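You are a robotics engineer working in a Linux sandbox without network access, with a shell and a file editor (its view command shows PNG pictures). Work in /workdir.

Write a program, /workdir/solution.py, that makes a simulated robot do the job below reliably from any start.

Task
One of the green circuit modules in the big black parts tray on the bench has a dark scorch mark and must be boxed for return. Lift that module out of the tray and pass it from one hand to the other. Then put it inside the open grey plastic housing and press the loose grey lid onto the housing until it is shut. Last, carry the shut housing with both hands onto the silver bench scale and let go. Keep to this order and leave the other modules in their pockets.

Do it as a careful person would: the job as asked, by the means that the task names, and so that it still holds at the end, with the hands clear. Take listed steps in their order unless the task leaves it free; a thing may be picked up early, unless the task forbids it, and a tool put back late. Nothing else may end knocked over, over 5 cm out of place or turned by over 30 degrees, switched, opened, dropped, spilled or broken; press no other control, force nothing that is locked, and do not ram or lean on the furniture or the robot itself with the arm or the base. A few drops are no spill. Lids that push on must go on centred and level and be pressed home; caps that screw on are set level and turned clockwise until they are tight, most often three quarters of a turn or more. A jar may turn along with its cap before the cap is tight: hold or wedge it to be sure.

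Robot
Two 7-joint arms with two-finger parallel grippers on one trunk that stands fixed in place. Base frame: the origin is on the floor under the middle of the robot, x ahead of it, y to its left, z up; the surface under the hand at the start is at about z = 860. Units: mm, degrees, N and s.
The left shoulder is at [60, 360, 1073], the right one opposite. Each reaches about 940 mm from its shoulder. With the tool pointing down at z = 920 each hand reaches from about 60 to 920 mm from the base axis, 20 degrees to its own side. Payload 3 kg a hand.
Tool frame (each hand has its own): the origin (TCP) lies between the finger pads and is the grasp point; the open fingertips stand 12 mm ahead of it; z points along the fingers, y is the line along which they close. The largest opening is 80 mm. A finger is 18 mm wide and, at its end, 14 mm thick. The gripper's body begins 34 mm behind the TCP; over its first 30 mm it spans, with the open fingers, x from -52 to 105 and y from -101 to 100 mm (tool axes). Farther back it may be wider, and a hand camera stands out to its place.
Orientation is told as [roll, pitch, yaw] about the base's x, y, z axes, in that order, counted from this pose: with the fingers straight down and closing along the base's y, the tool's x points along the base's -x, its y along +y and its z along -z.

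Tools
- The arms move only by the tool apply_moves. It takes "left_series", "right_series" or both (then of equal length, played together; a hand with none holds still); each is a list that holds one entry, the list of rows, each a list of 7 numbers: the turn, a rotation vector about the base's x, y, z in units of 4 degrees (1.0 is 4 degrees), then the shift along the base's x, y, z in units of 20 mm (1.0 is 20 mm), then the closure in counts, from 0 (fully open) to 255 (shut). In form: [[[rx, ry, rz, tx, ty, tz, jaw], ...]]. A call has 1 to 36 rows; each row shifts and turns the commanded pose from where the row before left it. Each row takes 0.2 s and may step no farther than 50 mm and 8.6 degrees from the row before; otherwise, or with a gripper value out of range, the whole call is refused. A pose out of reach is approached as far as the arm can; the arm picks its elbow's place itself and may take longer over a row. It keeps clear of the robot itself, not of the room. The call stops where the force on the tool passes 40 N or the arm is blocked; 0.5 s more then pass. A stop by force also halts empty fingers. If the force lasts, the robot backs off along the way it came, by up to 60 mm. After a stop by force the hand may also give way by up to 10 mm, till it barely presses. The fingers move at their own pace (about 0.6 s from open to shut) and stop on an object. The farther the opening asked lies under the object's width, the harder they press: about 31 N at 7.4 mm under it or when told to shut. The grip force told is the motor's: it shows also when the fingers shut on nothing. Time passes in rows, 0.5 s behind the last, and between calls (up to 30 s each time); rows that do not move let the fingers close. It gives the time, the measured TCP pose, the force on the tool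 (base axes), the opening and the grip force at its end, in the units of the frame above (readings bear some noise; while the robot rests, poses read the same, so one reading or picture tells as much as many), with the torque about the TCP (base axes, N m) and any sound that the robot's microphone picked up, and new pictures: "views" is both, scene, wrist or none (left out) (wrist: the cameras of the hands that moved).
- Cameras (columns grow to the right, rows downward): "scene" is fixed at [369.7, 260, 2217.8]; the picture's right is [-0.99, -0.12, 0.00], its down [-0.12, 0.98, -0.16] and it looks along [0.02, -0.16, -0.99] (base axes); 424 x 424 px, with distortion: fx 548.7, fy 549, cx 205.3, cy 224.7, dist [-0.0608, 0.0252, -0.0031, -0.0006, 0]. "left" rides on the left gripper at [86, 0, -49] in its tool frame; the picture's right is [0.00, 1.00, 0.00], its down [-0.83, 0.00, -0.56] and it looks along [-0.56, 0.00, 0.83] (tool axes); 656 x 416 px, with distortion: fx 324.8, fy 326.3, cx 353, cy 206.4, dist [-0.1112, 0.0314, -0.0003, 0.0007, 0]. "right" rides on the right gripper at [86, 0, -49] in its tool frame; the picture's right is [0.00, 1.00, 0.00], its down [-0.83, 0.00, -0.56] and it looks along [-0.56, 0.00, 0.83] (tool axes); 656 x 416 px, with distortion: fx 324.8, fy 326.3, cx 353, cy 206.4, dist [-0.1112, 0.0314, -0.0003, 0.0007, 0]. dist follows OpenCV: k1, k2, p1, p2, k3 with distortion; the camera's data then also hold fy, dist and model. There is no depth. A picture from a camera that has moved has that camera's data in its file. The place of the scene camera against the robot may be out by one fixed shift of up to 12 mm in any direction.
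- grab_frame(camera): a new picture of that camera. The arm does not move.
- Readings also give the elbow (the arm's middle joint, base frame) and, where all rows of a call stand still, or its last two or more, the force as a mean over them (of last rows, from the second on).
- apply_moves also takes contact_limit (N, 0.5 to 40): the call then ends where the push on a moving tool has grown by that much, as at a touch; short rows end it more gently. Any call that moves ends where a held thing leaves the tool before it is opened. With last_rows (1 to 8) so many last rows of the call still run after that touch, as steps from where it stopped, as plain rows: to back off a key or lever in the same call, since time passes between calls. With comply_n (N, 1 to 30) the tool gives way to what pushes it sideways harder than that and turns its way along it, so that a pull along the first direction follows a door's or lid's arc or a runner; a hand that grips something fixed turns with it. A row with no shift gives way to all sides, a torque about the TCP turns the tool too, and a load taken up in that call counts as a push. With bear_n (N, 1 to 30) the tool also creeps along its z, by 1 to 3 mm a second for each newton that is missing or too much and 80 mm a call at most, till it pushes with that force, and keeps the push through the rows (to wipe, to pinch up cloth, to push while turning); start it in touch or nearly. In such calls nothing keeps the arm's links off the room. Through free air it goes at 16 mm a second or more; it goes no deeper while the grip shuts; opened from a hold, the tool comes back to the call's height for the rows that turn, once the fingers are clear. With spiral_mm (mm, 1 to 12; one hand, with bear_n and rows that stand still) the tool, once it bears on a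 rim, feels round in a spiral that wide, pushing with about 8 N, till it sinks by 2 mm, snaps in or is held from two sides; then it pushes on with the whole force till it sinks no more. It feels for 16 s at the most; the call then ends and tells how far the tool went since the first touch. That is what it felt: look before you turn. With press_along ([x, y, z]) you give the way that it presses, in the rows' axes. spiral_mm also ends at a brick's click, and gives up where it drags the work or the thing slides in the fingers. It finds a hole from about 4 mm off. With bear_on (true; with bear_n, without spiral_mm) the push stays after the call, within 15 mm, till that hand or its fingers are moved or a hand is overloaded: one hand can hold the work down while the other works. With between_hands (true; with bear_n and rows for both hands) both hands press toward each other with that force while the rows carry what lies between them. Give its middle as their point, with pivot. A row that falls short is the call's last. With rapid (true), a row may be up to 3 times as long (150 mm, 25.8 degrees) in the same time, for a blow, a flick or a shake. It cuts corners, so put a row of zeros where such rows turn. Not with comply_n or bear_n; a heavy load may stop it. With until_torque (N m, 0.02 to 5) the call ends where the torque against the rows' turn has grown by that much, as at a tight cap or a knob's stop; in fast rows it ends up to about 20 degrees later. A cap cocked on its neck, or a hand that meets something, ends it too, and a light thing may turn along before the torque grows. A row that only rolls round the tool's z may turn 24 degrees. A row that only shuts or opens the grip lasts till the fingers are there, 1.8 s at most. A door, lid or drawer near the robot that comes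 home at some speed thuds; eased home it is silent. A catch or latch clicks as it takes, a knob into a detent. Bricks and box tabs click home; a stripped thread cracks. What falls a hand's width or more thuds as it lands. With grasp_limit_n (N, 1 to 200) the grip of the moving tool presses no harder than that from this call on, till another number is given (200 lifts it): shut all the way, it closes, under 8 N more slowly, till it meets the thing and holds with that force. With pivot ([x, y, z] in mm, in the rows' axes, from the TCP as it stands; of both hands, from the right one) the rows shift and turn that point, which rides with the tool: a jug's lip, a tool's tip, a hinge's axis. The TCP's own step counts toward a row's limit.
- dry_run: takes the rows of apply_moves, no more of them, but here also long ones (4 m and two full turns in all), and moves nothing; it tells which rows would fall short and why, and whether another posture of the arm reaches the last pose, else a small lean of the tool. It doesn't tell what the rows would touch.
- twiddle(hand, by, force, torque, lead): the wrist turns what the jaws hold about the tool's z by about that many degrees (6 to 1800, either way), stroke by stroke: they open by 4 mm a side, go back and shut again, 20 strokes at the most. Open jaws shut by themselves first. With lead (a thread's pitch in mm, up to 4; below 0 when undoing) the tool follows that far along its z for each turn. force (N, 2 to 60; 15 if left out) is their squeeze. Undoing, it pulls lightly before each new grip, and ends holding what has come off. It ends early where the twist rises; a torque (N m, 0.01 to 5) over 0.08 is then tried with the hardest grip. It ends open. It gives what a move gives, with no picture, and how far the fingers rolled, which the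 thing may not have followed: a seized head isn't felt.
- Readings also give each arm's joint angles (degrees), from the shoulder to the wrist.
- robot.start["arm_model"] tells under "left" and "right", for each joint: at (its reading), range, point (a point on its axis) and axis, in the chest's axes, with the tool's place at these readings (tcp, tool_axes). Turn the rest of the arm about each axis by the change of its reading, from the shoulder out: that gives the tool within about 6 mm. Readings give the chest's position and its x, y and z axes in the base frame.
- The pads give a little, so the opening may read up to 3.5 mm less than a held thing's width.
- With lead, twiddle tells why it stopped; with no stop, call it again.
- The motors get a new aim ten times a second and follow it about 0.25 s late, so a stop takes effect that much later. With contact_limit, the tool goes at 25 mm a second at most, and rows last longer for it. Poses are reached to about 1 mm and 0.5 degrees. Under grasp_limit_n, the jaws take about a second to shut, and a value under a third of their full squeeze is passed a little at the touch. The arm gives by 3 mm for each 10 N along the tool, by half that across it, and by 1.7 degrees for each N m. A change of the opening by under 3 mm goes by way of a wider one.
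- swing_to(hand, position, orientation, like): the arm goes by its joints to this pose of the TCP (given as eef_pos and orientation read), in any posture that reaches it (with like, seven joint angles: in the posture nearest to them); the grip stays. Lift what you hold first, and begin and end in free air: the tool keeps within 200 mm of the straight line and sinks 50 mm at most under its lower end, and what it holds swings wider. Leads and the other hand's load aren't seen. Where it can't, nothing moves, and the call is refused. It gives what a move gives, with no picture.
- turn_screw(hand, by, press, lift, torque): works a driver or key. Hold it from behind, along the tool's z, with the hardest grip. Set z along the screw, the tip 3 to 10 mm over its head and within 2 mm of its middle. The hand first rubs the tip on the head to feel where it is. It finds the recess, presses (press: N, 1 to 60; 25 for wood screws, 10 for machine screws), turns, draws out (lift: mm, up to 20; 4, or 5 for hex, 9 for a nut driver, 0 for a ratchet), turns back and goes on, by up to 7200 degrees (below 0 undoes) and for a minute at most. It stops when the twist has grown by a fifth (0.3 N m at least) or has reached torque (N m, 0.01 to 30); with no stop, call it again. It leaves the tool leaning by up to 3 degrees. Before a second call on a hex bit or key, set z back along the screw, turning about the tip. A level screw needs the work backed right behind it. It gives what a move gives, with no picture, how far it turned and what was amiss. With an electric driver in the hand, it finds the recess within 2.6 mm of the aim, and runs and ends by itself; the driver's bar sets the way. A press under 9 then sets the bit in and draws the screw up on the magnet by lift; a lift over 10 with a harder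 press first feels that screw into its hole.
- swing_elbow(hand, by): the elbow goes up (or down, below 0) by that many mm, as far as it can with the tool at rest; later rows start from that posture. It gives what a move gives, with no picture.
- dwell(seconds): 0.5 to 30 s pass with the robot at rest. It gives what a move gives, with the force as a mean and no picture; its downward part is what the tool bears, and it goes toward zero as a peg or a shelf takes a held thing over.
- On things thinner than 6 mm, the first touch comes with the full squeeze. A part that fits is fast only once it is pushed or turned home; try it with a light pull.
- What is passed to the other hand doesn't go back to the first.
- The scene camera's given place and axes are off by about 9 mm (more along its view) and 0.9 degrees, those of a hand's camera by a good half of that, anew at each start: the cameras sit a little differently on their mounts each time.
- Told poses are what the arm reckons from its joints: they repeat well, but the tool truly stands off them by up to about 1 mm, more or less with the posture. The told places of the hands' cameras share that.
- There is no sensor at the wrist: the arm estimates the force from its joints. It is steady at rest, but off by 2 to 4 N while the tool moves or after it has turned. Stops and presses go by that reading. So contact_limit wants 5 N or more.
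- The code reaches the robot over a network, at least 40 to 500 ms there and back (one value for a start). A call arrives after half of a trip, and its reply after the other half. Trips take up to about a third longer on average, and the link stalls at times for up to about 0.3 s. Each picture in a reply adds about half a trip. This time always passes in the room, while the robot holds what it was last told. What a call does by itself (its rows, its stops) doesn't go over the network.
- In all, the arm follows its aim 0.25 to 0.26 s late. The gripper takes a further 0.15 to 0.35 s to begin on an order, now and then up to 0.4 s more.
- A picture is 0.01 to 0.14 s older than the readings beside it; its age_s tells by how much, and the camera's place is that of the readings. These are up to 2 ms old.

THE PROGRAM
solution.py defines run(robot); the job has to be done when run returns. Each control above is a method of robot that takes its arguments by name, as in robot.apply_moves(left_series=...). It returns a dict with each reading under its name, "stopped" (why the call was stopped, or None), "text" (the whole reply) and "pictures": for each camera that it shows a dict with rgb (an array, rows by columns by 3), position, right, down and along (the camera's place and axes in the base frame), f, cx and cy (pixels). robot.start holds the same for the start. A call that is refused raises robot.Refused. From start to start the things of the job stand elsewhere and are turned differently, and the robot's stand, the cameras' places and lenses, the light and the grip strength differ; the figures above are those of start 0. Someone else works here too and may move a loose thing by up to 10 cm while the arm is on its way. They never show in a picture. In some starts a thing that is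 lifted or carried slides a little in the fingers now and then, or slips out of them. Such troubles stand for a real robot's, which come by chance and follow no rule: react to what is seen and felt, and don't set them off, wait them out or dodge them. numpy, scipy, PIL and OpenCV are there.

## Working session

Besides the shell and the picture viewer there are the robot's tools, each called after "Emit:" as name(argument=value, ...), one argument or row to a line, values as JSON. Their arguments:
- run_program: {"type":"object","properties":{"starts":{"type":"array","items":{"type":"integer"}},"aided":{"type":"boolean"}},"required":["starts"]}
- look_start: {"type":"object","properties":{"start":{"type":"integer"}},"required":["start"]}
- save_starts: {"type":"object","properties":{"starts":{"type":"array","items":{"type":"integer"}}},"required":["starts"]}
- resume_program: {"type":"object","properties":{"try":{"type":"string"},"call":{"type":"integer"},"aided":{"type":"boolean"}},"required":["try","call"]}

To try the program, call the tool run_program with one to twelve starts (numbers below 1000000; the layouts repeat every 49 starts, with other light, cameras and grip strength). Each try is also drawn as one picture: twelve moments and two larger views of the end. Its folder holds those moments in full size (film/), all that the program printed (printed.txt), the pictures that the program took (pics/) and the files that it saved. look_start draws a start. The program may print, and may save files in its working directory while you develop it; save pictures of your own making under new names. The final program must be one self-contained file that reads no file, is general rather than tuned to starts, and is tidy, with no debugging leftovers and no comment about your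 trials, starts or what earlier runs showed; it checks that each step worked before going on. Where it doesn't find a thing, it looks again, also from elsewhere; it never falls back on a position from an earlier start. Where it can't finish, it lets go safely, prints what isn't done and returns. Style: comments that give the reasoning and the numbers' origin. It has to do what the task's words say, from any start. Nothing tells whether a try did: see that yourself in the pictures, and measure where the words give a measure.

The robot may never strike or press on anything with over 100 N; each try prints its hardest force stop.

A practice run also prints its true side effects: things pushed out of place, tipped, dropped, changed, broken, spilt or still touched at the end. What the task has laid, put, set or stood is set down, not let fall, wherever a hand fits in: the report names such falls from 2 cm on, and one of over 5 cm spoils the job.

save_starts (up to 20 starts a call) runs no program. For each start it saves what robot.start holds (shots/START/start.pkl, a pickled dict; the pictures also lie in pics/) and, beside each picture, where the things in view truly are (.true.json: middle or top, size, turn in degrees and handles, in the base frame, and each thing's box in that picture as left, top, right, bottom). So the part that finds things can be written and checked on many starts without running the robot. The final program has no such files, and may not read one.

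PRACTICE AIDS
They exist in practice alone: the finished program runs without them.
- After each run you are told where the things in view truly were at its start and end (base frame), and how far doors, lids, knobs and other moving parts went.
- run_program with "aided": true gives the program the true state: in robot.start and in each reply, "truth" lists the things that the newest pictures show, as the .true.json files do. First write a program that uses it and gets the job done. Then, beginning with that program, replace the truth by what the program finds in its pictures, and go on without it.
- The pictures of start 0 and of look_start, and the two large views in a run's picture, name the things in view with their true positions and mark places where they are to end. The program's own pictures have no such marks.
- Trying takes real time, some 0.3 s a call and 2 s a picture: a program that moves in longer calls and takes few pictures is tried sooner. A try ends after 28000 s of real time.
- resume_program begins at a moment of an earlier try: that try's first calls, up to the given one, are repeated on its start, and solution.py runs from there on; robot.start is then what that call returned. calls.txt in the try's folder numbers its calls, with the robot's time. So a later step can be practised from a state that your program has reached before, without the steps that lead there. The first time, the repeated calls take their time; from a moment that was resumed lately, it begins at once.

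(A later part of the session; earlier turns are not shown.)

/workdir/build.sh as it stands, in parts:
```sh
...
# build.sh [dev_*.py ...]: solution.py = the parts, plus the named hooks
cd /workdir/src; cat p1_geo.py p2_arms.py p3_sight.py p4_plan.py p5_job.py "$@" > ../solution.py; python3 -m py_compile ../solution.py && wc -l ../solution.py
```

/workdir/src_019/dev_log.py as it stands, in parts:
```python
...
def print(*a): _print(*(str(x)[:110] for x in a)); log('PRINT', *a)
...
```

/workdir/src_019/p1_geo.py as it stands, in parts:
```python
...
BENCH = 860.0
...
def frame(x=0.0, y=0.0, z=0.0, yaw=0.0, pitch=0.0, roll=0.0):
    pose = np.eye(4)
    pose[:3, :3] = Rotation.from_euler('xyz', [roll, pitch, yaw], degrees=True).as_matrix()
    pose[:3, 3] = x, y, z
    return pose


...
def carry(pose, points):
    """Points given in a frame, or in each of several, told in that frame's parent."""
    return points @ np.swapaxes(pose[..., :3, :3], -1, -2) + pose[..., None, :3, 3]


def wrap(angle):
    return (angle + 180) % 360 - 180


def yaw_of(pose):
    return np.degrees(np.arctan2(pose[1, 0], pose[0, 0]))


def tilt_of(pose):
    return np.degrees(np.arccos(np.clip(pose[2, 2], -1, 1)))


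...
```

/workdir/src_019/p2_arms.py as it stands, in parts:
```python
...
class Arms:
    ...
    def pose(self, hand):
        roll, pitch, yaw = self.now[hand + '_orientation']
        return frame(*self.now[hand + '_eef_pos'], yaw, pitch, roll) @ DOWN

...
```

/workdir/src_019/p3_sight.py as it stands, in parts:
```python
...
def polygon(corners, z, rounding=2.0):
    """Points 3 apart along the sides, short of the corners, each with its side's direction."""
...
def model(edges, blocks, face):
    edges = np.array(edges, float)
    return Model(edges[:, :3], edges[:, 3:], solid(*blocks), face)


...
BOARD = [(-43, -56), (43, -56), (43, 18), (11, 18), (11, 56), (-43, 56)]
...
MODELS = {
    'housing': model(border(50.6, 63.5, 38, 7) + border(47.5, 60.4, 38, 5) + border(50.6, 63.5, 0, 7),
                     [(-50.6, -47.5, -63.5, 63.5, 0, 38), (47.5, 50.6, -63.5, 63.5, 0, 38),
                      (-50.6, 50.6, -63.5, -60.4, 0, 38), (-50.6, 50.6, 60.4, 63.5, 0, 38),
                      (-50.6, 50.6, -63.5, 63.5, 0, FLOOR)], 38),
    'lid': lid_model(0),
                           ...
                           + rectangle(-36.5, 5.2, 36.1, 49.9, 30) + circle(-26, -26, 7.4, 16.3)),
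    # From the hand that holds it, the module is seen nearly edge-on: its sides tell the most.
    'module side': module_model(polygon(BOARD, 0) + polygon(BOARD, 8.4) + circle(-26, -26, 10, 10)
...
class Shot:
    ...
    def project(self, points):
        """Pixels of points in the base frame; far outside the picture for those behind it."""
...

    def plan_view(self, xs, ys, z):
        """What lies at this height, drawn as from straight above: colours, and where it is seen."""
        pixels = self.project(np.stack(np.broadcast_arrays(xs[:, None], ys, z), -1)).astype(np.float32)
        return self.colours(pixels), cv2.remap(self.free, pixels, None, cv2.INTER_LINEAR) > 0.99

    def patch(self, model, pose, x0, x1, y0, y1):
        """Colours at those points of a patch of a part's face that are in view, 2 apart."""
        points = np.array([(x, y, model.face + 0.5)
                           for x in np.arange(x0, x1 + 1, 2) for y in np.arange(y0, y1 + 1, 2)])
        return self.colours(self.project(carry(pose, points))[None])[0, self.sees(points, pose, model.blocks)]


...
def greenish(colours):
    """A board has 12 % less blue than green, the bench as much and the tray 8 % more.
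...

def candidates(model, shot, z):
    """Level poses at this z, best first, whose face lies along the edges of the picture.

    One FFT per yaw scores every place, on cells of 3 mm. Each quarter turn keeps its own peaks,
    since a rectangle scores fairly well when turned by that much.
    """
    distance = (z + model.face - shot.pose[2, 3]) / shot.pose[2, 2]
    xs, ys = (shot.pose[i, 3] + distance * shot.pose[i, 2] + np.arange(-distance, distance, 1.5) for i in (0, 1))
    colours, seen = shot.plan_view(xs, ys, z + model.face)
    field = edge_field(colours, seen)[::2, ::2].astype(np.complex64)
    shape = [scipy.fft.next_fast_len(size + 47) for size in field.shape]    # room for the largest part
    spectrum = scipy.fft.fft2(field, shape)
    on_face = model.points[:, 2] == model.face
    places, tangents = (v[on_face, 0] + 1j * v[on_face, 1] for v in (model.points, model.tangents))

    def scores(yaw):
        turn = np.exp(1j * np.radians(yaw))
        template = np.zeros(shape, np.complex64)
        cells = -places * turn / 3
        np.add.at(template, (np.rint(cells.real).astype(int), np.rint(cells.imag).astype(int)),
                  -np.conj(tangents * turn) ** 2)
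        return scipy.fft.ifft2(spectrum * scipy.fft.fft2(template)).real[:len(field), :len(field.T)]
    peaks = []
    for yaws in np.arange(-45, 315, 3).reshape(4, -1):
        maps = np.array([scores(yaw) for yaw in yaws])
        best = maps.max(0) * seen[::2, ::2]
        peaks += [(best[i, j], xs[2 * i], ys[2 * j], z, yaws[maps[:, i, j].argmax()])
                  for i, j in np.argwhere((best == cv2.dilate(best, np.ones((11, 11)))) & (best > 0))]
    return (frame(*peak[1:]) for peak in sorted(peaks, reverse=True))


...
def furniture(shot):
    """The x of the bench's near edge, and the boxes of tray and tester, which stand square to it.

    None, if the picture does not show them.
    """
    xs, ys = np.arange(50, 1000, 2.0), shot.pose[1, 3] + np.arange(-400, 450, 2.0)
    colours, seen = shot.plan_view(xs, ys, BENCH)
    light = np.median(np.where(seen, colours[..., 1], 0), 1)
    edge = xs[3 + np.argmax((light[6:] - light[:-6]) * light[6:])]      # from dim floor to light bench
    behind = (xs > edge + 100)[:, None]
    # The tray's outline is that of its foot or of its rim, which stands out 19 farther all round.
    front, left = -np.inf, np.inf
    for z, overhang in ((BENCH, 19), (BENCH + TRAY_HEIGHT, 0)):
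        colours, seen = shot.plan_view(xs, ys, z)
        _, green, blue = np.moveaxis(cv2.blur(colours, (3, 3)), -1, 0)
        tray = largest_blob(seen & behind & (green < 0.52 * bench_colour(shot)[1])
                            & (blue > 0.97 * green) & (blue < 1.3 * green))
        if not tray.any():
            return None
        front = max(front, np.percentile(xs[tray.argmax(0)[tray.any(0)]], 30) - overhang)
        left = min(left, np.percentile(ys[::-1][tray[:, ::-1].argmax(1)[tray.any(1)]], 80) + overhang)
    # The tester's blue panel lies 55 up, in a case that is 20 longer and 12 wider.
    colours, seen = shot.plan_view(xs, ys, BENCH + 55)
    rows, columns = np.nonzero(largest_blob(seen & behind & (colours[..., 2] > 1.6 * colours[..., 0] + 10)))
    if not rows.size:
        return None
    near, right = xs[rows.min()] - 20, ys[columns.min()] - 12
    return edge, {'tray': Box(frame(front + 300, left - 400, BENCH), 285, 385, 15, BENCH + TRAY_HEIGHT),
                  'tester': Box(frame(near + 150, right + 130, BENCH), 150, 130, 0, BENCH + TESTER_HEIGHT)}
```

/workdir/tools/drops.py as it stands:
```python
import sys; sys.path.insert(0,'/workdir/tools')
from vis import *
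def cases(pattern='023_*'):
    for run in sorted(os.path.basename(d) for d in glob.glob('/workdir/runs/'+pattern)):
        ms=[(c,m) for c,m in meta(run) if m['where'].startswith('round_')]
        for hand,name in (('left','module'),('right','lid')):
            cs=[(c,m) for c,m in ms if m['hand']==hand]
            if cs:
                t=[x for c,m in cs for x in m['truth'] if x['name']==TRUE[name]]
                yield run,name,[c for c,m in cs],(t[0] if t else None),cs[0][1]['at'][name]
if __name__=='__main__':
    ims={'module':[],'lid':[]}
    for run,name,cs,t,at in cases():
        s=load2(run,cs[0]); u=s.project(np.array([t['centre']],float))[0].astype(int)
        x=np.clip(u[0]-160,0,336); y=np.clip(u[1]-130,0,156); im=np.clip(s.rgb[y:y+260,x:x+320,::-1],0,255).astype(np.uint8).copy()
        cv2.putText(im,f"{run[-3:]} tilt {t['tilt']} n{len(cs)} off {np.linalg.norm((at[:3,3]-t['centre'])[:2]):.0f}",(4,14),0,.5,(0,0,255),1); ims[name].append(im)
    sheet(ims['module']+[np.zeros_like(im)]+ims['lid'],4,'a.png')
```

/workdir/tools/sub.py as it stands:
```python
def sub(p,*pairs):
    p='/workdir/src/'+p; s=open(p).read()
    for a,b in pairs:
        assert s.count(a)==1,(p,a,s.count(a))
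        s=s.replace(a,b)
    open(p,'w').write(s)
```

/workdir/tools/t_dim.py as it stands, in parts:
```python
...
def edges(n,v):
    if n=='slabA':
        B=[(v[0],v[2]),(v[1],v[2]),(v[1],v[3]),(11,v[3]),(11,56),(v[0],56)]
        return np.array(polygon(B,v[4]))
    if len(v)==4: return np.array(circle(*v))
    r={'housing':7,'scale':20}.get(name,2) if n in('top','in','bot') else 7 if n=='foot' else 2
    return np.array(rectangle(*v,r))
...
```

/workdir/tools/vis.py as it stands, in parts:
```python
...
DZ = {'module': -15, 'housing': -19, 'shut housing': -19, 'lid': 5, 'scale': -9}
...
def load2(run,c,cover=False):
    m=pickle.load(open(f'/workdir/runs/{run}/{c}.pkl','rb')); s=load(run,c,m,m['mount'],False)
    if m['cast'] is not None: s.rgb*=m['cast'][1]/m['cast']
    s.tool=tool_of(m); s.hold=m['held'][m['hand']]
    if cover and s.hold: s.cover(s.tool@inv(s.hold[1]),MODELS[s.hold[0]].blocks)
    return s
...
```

View /workdir/view/a.png

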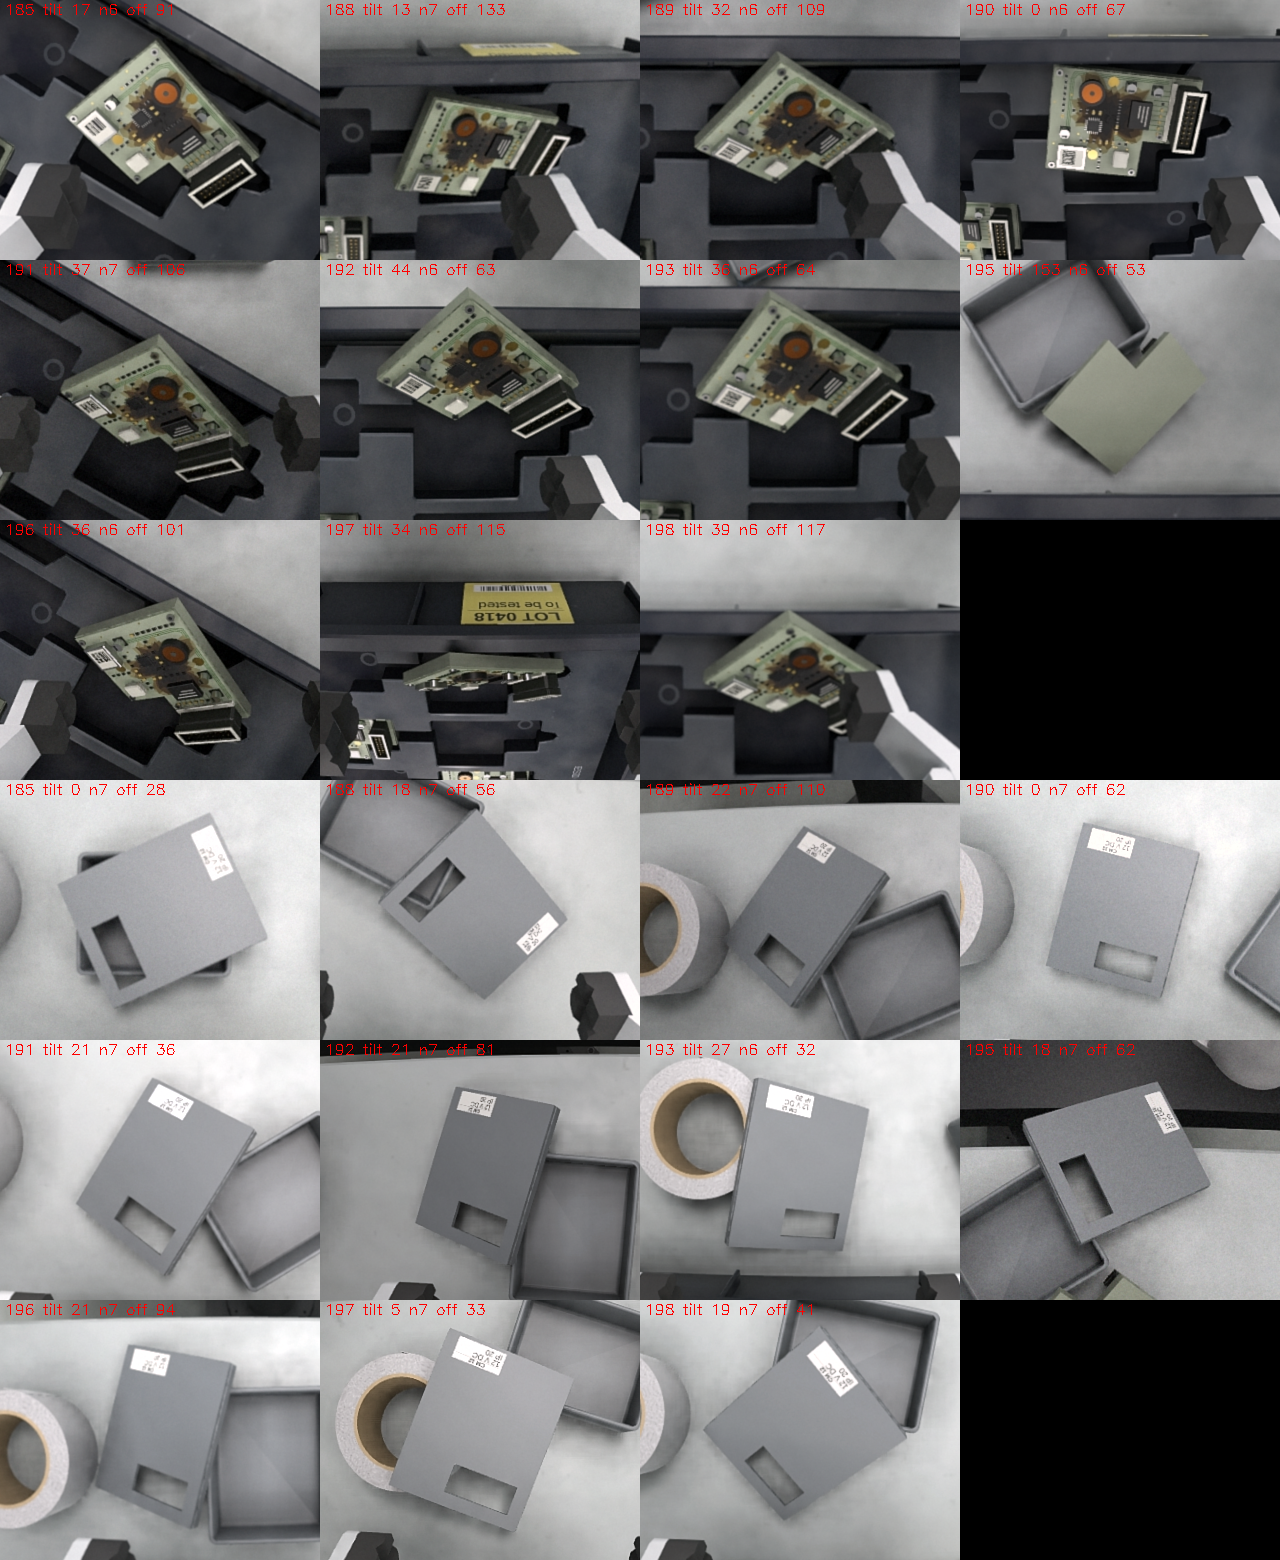

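```bash
cd /workdir && cat > /tmp/e1.py <<'E'
import sys; sys.path.insert(0,'/workdir/tools')
from sub import sub
sub('p3_sight.py',
('''    def plan_view(self, xs, ys, z):
        """What lies at this height, drawn as from straight above: colours, and where it is seen."""
        pixels = self.project(np.stack(np.broadcast_arrays(xs[:, None], ys, z), -1)).astype(np.float32)
        return self.colours(pixels), cv2.remap(self.free, pixels, None, cv2.INTER_LINEAR) > 0.99
''','''    def plan_view(self, xs, ys, plane):
        """What lies in a frame's xy plane, drawn square on: colours, and where it is seen."""
        grid = np.stack(np.broadcast_arrays(xs[:, None], ys, 0), -1)
        pixels = self.project(carry(plane, grid)).astype(np.float32)
        return self.colours(pixels), cv2.remap(self.free, pixels, None, cv2.INTER_LINEAR) > 0.99
'''),
('''def candidates(model, shot, z):
    """Level poses at this z, best first, whose face lies along the edges of the picture.
''','''def candidates(model, shot, plane, reach):
    """Scores and poses, in a frame's xy plane and near its origin, of faces that lie along edges.
'''),
('''    distance = (z + model.face - shot.pose[2, 3]) / shot.pose[2, 2]
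    xs, ys = (shot.pose[i, 3] + distance * shot.pose[i, 2] + np.arange(-distance, distance, 1.5) for i in (0, 1))
    colours, seen = shot.plan_view(xs, ys, z + model.face)
''','''    ticks = np.arange(-reach, reach, 1.5)
    colours, seen = shot.plan_view(ticks, ticks, plane @ frame(z=model.face))
'''),
('''        peaks += [(best[i, j], xs[2 * i], ys[2 * j], z, yaws[maps[:, i, j].argmax()])
                  for i, j in np.argwhere((best == cv2.dilate(best, np.ones((11, 11)))) & (best > 0))]
    return (frame(*peak[1:]) for peak in sorted(peaks, reverse=True))
''','''        peaks += [(best[i, j] / len(places), ticks[2 * i], ticks[2 * j], 0, yaws[maps[:, i, j].argmax()])
                  for i, j in np.argwhere((best == cv2.dilate(best, np.ones((11, 11)))) & (best > 0))]
    return ((peak[0], plane @ frame(*peak[1:])) for peak in sorted(peaks, reverse=True))
'''),
("shot.plan_view(xs, ys, BENCH)\n","shot.plan_view(xs, ys, frame(z=BENCH))\n"),
("shot.plan_view(xs, ys, z)\n","shot.plan_view(xs, ys, frame(z=z))\n"),
("shot.plan_view(xs, ys, BENCH + 55)","shot.plan_view(xs, ys, frame(z=BENCH + 55))"),
("""    # From the hand that holds it,""","""    'module back': model(polygon(BOARD, 0) + polygon(BOARD, 10), [(-43, 43, -56, 18, 0, 10), (-43, 11, -56, 56, 0, 10)], 0),
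    # From the hand that holds it,"""),
)
E
python3 /tmp/e1.py
cat > /tmp/t1.py <<'E'
import sys; sys.path.insert(0,'/workdir/tools')
from drops import *
def facing_(shot,pose):
    ray=shot.pose[:3,3]-pose[:3,3]; return abs(pose[:3,2]@ray)/np.linalg.norm(ray)
NORMALS=[frame(yaw=a)@frame(pitch=t) for t,n in ((0,1),(20,6),(40,12)) for a in np.arange(n)*360/n]
def rough(name,shots,place):
    out=[]
    for face,flip in ((name,0),('module back',180))[:1+(name=='module')]:
        M=MODELS[face]; found=[]
        for N in NORMALS:
            for d in np.arange(-90,91,18):
                plane=frame(*place[:2],BENCH+50)@N@frame(z=d,roll=flip)
                shot=max(shots,key=lambda s:facing_(s,plane))
                for sc,P in itertools.islice(candidates(M,shot,plane,190),8):
                    if BENCH-8<P[2,3]<BENCH+115 and (name!='module' or greenish(shot.patch(M,P,-40,40,-52,16)).sum()>200): found.append((sc,P,face,shot))
        found.sort(key=lambda f:-f[0]); out.append(found)
    return out
if __name__=='__main__':
    res={}
    for run,name,cs,t,at in list(cases())[int(sys.argv[1])::2]:
        shots=[load2(run,c) for c in cs]; t0=time.time(); out=rough(name,shots,at[:3,3])
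        print(run,name,t['tilt'],'t%.0f'%(time.time()-t0))
        for found in out:
            for i,(sc,P,face,shot) in enumerate(found[:5]): print('   ',face,'%.2f'%sc,(P@frame(z=-DZ[name]))[:3,3]-t['centre'],'yaw %.0f tilt %.0f'%(wrap(yaw_of(P)-t['yaw']),tilt_of(P)),shot.tag[-4:],flush=True)
        res[run,name]=[[(a,b,c,d.tag[-4:]) for a,b,c,d in f[:300]] for f in out]
    pickle.dump(res,open(f'/tmp/rough{sys.argv[1]}.pkl','wb'))
E
export OMP_NUM_THREADS=1; (timeout 560 python3 /tmp/t1.py 0 > /tmp/o0.txt 2>&1 &) ; timeout 560 python3 /tmp/t1.py 1 > /tmp/o1.txt 2>&1; sleep 5; head -70 /tmp/o0.txt; head -30 /tmp/o1.txt
```

```text
023_start185 module 17 t62
    module 0.19 [-1.6 -0.3  4. ] yaw 1 tilt 0 c052
    module 0.19 [3.7 2.7 5.5] yaw -8 tilt 40 c060
    module 0.19 [-21.9  -6.3 -43.6] yaw -8 tilt 40 c060
    module 0.18 [5.5 1.4 9.4] yaw -6 tilt 40 c060
    module 0.18 [ 5.4 -0.3  9.5] yaw -3 tilt 20 c060
023_start188 module 13 t56
    module 0.21 [ 19.3 -11.3 -35.6] yaw 4 tilt 20 c056
    module 0.20 [ 19.3 -11.3 -35.6] yaw 1 tilt 20 c056
    module 0.19 [ 34.4 -19.5 -49.4] yaw 4 tilt 20 c056
    module 0.18 [-1.6  0.8 13.6] yaw 7 tilt 40 c056
    module 0.18 [ 27.7 -19.8 -53.2] yaw 7 tilt 40 c056
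023_start189 module 32 t58
    module 0.22 [-0.9 -4.   3.4] yaw -3 tilt 40 c061
    module 0.19 [-0.2 -1.   5.6] yaw -1 tilt 20 c061
    module 0.18 [ -9.2   2.  -10.3] yaw -1 tilt 20 c061
    module 0.17 [-30.   11.  -41.1] yaw -1 tilt 20 c061
    module 0.17 [-28.8  29.  -67.2] yaw -3 tilt 40 c061
023_start190 module 0 t56
    module 0.23 [ 2.1 -5.8 -0.7] yaw -3 tilt 20 c060
    module 0.23 [-1.8  2.1  2. ] yaw -2 tilt 0 c052
    module 0.20 [  3.9  -2.7 -13.7] yaw 3 tilt 40 c062
    module 0.20 [  3.9   3.1 -13. ] yaw 5 tilt 20 c062
    module 0.20 [ 3.6  2.1 -0.2] yaw 1 tilt 20 c060
023_start185 lid 0 t26
    lid 0.23 [0.4 0.3 2. ] yaw -1 tilt 0 c078
    lid 0.18 [ 2.1  1.6 -6.6] yaw -3 tilt 20 c082
    lid 0.17 [ -9.9  -5.2 -24. ] yaw 3 tilt 20 c090
    lid 0.16 [ -3.5   3.9 -19.3] yaw -15 tilt 40 c082
    lid 0.15 [0.4 0.3 2. ] yaw 179 tilt 0 c078
023_start188 lid 18 t24
    lid 0.20 [-1.4 -0.1  2.2] yaw 1 tilt 20 c093
    lid 0.19 [-84.9 -90.8 -35. ] yaw -162 tilt 0 c081
    lid 0.19 [  2.1  -3.8 -17. ] yaw 3 tilt 0 c081
    lid 0.18 [ -3.9  -0.8 -17. ] yaw -3 tilt 0 c081
    lid 0.18 [-0.  -0.8  0.1] yaw -5 tilt 20 c089
023_start189 lid 22 t25
    lid 0.19 [ 57.1  83.6 -34. ] yaw -30 tilt 0 c080
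    lid 0.18 [ 44.8  73.3 -30.1] yaw -35 tilt 20 c092
    lid 0.18 [ 41.1  85.3 -35. ] yaw 145 tilt 40 c092
    lid 0.17 [ 54.1  89.6 -34. ] yaw 150 tilt 0 c080
    lid 0.17 [ 47.4  71.8 -30.1] yaw 145 tilt 20 c092
023_start190 lid 0 t24
    lid 0.23 [0.6 3.3 4. ] yaw 0 tilt 0 c078
    lid 0.21 [ 30.6 177.3   4. ] yaw 159 tilt 0 c078
    lid 0.20 [ 34.6 177.3   5.3] yaw -16 tilt 20 c086
    lid 0.20 [  3.3  -3.2 -14.7] yaw -2 tilt 20 c088
    lid 0.20 [ 33.6 177.3   4. ] yaw -21 tilt 0 c078
023_start191 lid 21 t24
    lid 0.21 [ 32.7 105.1 -34. ] yaw -29 tilt 0 c080
    lid 0.21 [ 26.7 117.1 -34. ] yaw 151 tilt 0 c080
    lid 0.20 [ 21.4 117.1 -32.5] yaw -9 tilt 40 c088
    lid 0.19 [-4.4 -5.9  8.3] yaw 1 tilt 20 c084
    lid 0.19 [ 23.7 108.1 -16. ] yaw 154 tilt 0 c080
```

```bash
cd /workdir && ls && wc -l src/*.py && ls -la /tmp/o0.txt /tmp/o1.txt /tmp/rough*.pkl; ps aux | grep python | head
```

```text
__pycache__
build.sh
pics
runs
shots
solution.py
src
src_014
src_019
start0
tools
view
   27 src/dev_dropset.py
   84 src/dev_log.py
  222 src/p1_geo.py
  107 src/p2_arms.py
  452 src/p3_sight.py
  133 src/p4_plan.py
  621 src/p5_job.py
 1646 total
-rw-r--r-- 1 agent agent   1468 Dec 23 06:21 /tmp/o0.txt
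-rw-r--r-- 1 agent agent   3082 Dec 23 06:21 /tmp/o1.txt
-rw-r--r-- 1 agent agent 617638 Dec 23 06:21 /tmp/rough1.pkl
agent     8111  0.0  0.0   7696  3236 ?        S    06:16   0:00 timeout 560 python3 /tmp/t1.py 0
agent     8139  0.0  0.0   4320  2664 ?        S    06:22   0:00 grep python
```

```bash
cd /workdir && cat src/p1_geo.py src/p2_arms.py
```

```text
"""Box the scorched module, shut the housing and carry it onto the bench scale.

Lengths are in mm and angles in degrees. Poses are 4x4 matrices in the base frame.
"""
import itertools
import re
from collections import namedtuple
from contextlib import suppress

import cv2
import numpy as np
import scipy.fft
from scipy.ndimage import gaussian_filter, gaussian_filter1d, map_coordinates
from scipy.optimize import least_squares
from scipy.spatial.transform import Rotation

LEFT, RIGHT = 'left', 'right'
HANDS = (LEFT, RIGHT)
OTHER = {LEFT: RIGHT, RIGHT: LEFT}
BENCH = 860.0


class Setback(Exception):
    """A step did not go as planned; the job looks afresh and goes on from what it sees."""


class FellShort(Setback):
    """An arm could not quite reach a pose."""


# ---------------------------------------------------------------- poses

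inv = np.linalg.inv
DOWN = np.diag([-1.0, 1.0, -1.0, 1.0])      # the tool at orientation [0, 0, 0]


def frame(x=0.0, y=0.0, z=0.0, yaw=0.0, pitch=0.0, roll=0.0):
    pose = np.eye(4)
    pose[:3, :3] = Rotation.from_euler('xyz', [roll, pitch, yaw], degrees=True).as_matrix()
    pose[:3, 3] = x, y, z
    return pose


def twist(step):
    """The pose of a shift and a rotation vector, six numbers."""
    pose = np.eye(4)
    pose[:3, :3] = Rotation.from_rotvec(step[3:], degrees=True).as_matrix()
    pose[:3, 3] = step[:3]
    return pose


def untwist(pose):
    return np.r_[pose[:3, 3], Rotation.from_matrix(pose[:3, :3]).as_rotvec(degrees=True)]


def apart(one, other):
    """Distance and angle between two poses."""
    step = untwist(inv(one) @ other)
    return np.linalg.norm(step[:3]), np.linalg.norm(step[3:])


def tip(x, y, z, yaw=0.0, pitch=0.0):
    """The tool with the middle of its fingertips (12 ahead of the TCP) at x, y, z.

    At yaw 0 the camera is on the -x side; a positive pitch raises it.
    """
    return frame(x, y, z, yaw, pitch) @ DOWN @ frame(z=-12)


def up(pose, height):
    return frame(z=height) @ pose


def carry(pose, points):
    """Points given in a frame, or in each of several, told in that frame's parent."""
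    return points @ np.swapaxes(pose[..., :3, :3], -1, -2) + pose[..., None, :3, 3]


def wrap(angle):
    return (angle + 180) % 360 - 180


def yaw_of(pose):
    return np.degrees(np.arctan2(pose[1, 0], pose[0, 0]))


def tilt_of(pose):
    return np.degrees(np.arccos(np.clip(pose[2, 2], -1, 1)))


def level(pose):
    return frame(*pose[:3, 3], yaw_of(pose))


def facing(pose, other):
    """The pose or its half turn, whichever is nearer the other: the open housing looks alike in both."""
    return pose if pose[:3, 0] @ other[:3, 0] > 0 else pose @ frame(yaw=180)


def way_between(start, end, bow=0.0):
    """Level poses from one to another, on a line that bows out along x by so much."""
    turn = wrap(yaw_of(end) - yaw_of(start))
    return np.array([frame(*start[:3, 3] + share * (end[:3, 3] - start[:3, 3])
                           + (bow * np.sin(np.pi * share), 0, 0), yaw_of(start) + share * turn)
                     for share in np.linspace(0, 1, 9)])


# ---------------------------------------------------------------- the parts and how they are held
# Sizes are those of the parts themselves. Each frame lies under the middle of its part, the
# lid's on top of it. The module's connector and the lid's window are both on the +y side.

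HOUSING = np.array([51.0, 64.0, 38.0])      # half width, half length, height
LID = np.array([55.0, 68.0, 10.0])
SCALE = np.array([85.0, 110.0, 18.0])
FLOOR = 4.0                                 # the housing's floor
SHUT = 41.5                                 # top of the shut lid: the walls and its plate
TARE_BUTTON = np.array([55.0, -85.5, 18.0])
TRAY_HEIGHT, TESTER_HEIGHT, STAND_HEIGHT = 105.0, 73.0, 48.0
TRAVEL = BENCH + TRAY_HEIGHT + 25           # what is higher than this passes over all on the bench

Grip = namedtuple('Grip', 'pose opening width')     # tool in the part's frame, jaws open, jaws shut

# The connector (44 x 16, top at 30) is all that stands out of a pocket (17 deep). Holding its -x
# end and leaning that way leaves the notched side of the board free for the other hand.
CONNECTOR = Grip(tip(-28, 43, 20, 0, -14), 30, 15.6)
# The board is 86 x 112, but only 74 across from its notch: the one span that the jaws can take.
NOTCH = Grip(tip(28, -18.5, 4, 180, -17), 80, 73.5)
# One finger in the lid's window, the other on its edge. The camera is raised clear of the tray.
WINDOW = Grip(tip(33.5, 45.6, -5, -90, 18), 56, 43.0)
# Upright grips by which a part that has slipped out can be moved to where those above have room:
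# across or along the connector; from the lid's window to its side or its end, or spread in the window.
SPARE_GRIPS = {name: [Grip(tip(x, y, z, yaw + half), opening, width)
                      for x, y, z, yaw, opening, width in grips for half in (0, 180)]
               for name, grips in (('module', [(-15, 43, 19, 0, 30, 15.6), (-15.6, 43, 19, 90, 60, 44.0)]),
                                   ('lid', [(33.5, 44.5, -6, 90, 56, 43.0), (-15, 62.2, -6, 0, 22, 11.5),
                                            (-16, 44.3, -5.5, 90, 10, 25.0)]))}

# A finger (14 thick) does not fit in the 4.5 gap between module and wall. So the module goes in
# +y edge first, tilted just so far that the finger on its -y edge stays over the wall. With the
# low edge at y = 52, the tilted connector and the high edge both clear the walls by about 3.
SEAT = frame(-41.5, 53, FLOOR) @ twist([0, 0, 0, -13.5, -7.5, 0]) @ frame(43, -56, 0)


# ---------------------------------------------------------------- room for the arms

SHOULDER = {LEFT: np.array([60.0, 360.0, 1073.0]), RIGHT: np.array([60.0, -360.0, 1073.0])}
# An obstacle: a rectangle, grown all round by a radius, that stands up to a z in the base frame.
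Box = namedtuple('Box', 'pose half_x half_y radius top')


def hand_points(opening):
    """Points on the hull of the gripper, in the tool frame."""
    def swept(profile, ys):
        return [(x, y, z) for x, z in profile for y in ys]
    pad = opening / 2
    points = swept([(-9, 12), (9, 12), (-9, -5), (9, -5)], (-pad - 14, -pad, pad, pad + 14))
    points += swept([(-11, -23), (11, -23)], (-pad - 25, pad + 25))
    points += swept([(s * x, z) for s in (-1, 1) for x, z in ((17, -34), (27, -55), (32, -80))],
                    np.linspace(-101, 101, 9))                                   # body
    points += swept([(-52, -45), (-52, -83)], (-17, 17))                         # block at its back
    points += swept([(90, -47), (72, -56), (110, -70), (90, -83)], (-25, 0, 25))  # camera
    points += [(50 * np.cos(a), 50 * np.sin(a), z)
               for a in np.arange(8) * np.pi / 4 for z in (-105, -170)]          # wrist
    return np.array(points, float)


def lowest(pose, opening=80):
    return carry(pose, hand_points(opening))[:, 2].min()


def outline(half_x, half_y, z=0.0):
    """Points round a rectangle, about 25 apart."""
    xs, ys = (np.linspace(-half, half, int(half / 12) + 2) for half in (half_x, half_y))
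    return np.array([(x, y, z) for x in xs for y in ys if abs(x) == half_x or abs(y) == half_y])


def outside(excess):
    """Signed distance from a box, given by how much each coordinate exceeds the box's."""
    return np.linalg.norm(np.maximum(excess, 0), axis=-1) + np.minimum(excess.max(-1), 0)


def clearance(poses, points, boxes):
    """For each pose, the least distance from the points that it carries to any of the boxes.

    Heights are known twice as well as places on the bench, so a gap overhead counts double.
    """
    least = np.full(np.shape(poses)[:-2], 200.0)
    for box in boxes:
        local = carry(inv(box.pose) @ poses, points)
        out = np.abs(local[..., :2]) - (box.half_x, box.half_y)
        out = np.stack([outside(out) - box.radius, 2 * (local[..., 2] + box.pose[2, 3] - box.top)], -1)
        least = np.minimum(least, outside(out).min(-1))
    return least


def wrist_of(hand, poses):
    """The last joint's place and the wrist's middle (207 behind the TCP, then 88 aside)."""
    along = poses[..., :3, 2]
    joint = poses[..., :3, 3] - 207 * along
    aside = SHOULDER[hand] - joint
    aside -= (aside * along).sum(-1, keepdims=True) * along
    return joint, joint + 88 * aside / np.linalg.norm(aside, axis=-1, keepdims=True)


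def in_reach(hand, poses):
    """Whether the arm can take these poses in its natural posture, elbow up.

    Stretched, shoulder and wrist are 719 apart. The last joint ranges from -209 to 119, which
    leaves a gap of 16 to each side of 135; 20 more allow for where the arm puts its elbow.
    """
    joint, wrist = wrist_of(hand, poses)
    stretch = np.linalg.norm(wrist - SHOULDER[hand], axis=-1)
    x, y = ((poses[..., :3, axis] * (wrist - joint)).sum(-1) for axis in (0, 1))
    roll = np.degrees(np.arctan2(y, x)) * (1 if hand == LEFT else -1)
    return (stretch > 200) & (stretch < 708) & (np.abs(wrap(roll - 135)) > 36)


def room(hand, poses, opening, boxes):
    """The gripper's clearance at these poses; far below zero where the arm cannot get there."""
    # The robot holds a hand off the other shoulder and the upper arm that rises from it.
    boxes = [*boxes, Box(frame(*SHOULDER[OTHER[hand]]), 0, 0, 150, 2000)]
    return np.where(in_reach(hand, poses), clearance(poses, hand_points(opening), boxes), -200.0)


# ---------------------------------------------------------------- moving the arms

def split(hand, pose):
    """An orientation as a lean (rotation vector) and a yaw that lies in the last joint's range."""
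    along = pose[:3, 2]
    axis = np.cross([0, 0, -1], along)
    sine = np.linalg.norm(axis)
    lean = axis / max(sine, 1e-9) * np.degrees(np.arctan2(sine, -along[2]))
    bearing = pose[:2, 3] - SHOULDER[hand][:2]
    middle = np.degrees(np.arctan2(bearing[1], bearing[0])) + (-45 if hand == LEFT else 45)
    yaw = yaw_of(twist([0, 0, 0, *-lean]) @ pose @ DOWN)
    return np.r_[lean, middle + wrap(yaw - middle)]


def join(place, angles):
    return twist([*place, *angles[:3]]) @ frame(yaw=angles[3]) @ DOWN


class Arms:
    """Turns poses into rows, and keeps the latest readings."""

    def __init__(self, robot):
        self.robot = robot
        self.now = robot.start
        self.jaw = {hand: 0 for hand in HANDS}
        self.sound = None   # the last that was heard of the lid: 'snap' as it shuts, 'pop' as it opens

    def pose(self, hand):
        roll, pitch, yaw = self.now[hand + '_orientation']
        return frame(*self.now[hand + '_eef_pos'], yaw, pitch, roll) @ DOWN

    def width(self, hand):
        return self.now[hand + '_gripper_width']

    def listen(self, reply):
        for sound in re.findall('snap|pop', reply['text'].partition('heard:')[2].partition('\n')[0]):
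            self.sound = sound
        return reply

    def rows(self, ways, step):
        """Rows through each hand's poses, at most step mm and 7.5 degrees (of 8.6 allowed) each.

        Down among the things it is 8 mm at most: a stop comes 0.25 s late, and the 10 mm that are
        then still to come add 33 N to the 40 at which the robot stops.
        """
        rows = {hand: [] for hand in ways}
        for leg in range(len(next(iter(ways.values()))) - 1):
            ends = {hand: [np.r_[pose[:3, 3], split(hand, pose)] for pose in way[leg:leg + 2]]
                    for hand, way in ways.items()}
            pace = min(step, 8) if any(lowest(way[leg + 1]) < TRAVEL - 5 for way in ways.values()) else step
            count = int(np.ceil(max(max(np.linalg.norm((b - a)[:3]) / pace,
                                        (np.linalg.norm((b - a)[3:6]) + abs((b - a)[6])) / 7.5)
                                    for a, b in ends.values())))
            for hand, (a, b) in ends.items():
                poses = [join(point[:3], point[3:]) for point in np.linspace(a, b, count + 1)]
                for before, after in zip(poses, poses[1:]):
                    turn = untwist(after @ inv(before))[3:]
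                    shift = after[:3, 3] - before[:3, 3]
                    rows[hand].append([*(turn / 4).tolist(), *(shift / 20).tolist(), self.jaw[hand]])
        return rows

    def play(self, rows, **options):
        """Plays rows, 36 to a call, and tells why the robot stopped early, if it did."""
        for first in range(0, len(next(iter(rows.values()))), 36):
            series = {hand + '_series': [rows[hand][first:first + 36]] for hand in rows}
            self.now = self.listen(self.robot.apply_moves(**series, **options))
            if self.now['stopped']:
                return self.now['stopped']
        return None

    def move(self, ways, step=40):
        """Takes each hand through its poses, where nothing is to be met."""
        stopped = self.play(self.rows({hand: [self.pose(hand), *ways[hand]] for hand in ways}, step))
        if stopped:
            raise Setback(f'a move was stopped ({stopped})')
        for hand, way in ways.items():
            distance, angle = apart(self.pose(hand), way[-1])
            if distance > 8 or angle > 4:
                raise FellShort(f'the {hand} hand fell short by {distance:.0f} mm')

    def feel(self, ways, limit=6, step=2.5):
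        """Goes through the poses till a touch, and returns how many mm were left to go.

        A stop comes 0.25 s late, which at 2.5 a row is 3 mm, or some 10 N more.
        """
        self.play(self.rows({hand: [self.pose(hand), *ways[hand]] for hand in ways}, step),
                  contact_limit=limit)
        return max(apart(self.pose(hand), way[-1])[0] for hand, way in ways.items())

    def wound(self, hand):
        """The arm picks its own elbow, and over many moves its third joint can wind up to a stop."""
        return abs(self.now[hand + '_joint angles'][2])

    def unwind(self, hand):
        """Swings a parked arm back to the posture with the elbow on top and that joint at zero."""
        if self.wound(hand) > 25:
            self.now = self.listen(self.robot.swing_to(
                hand=hand, position=list(self.now[hand + '_eef_pos']),
                orientation=list(self.now[hand + '_orientation']), like=[-23, -28, 0, 141, 0, 68, -23]))

    def jaws(self, openings, squeeze=200):
        """Sets the openings (0: shut and squeeze). The fingers need up to 0.75 + 0.6 s for it."""
        for hand, opening in openings.items():
            self.jaw[hand] = round(255 * (1 - opening / 80))
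        self.play({hand: [[0] * 6 + [self.jaw[hand]]] * 6 for hand in openings}, grasp_limit_n=squeeze)
```

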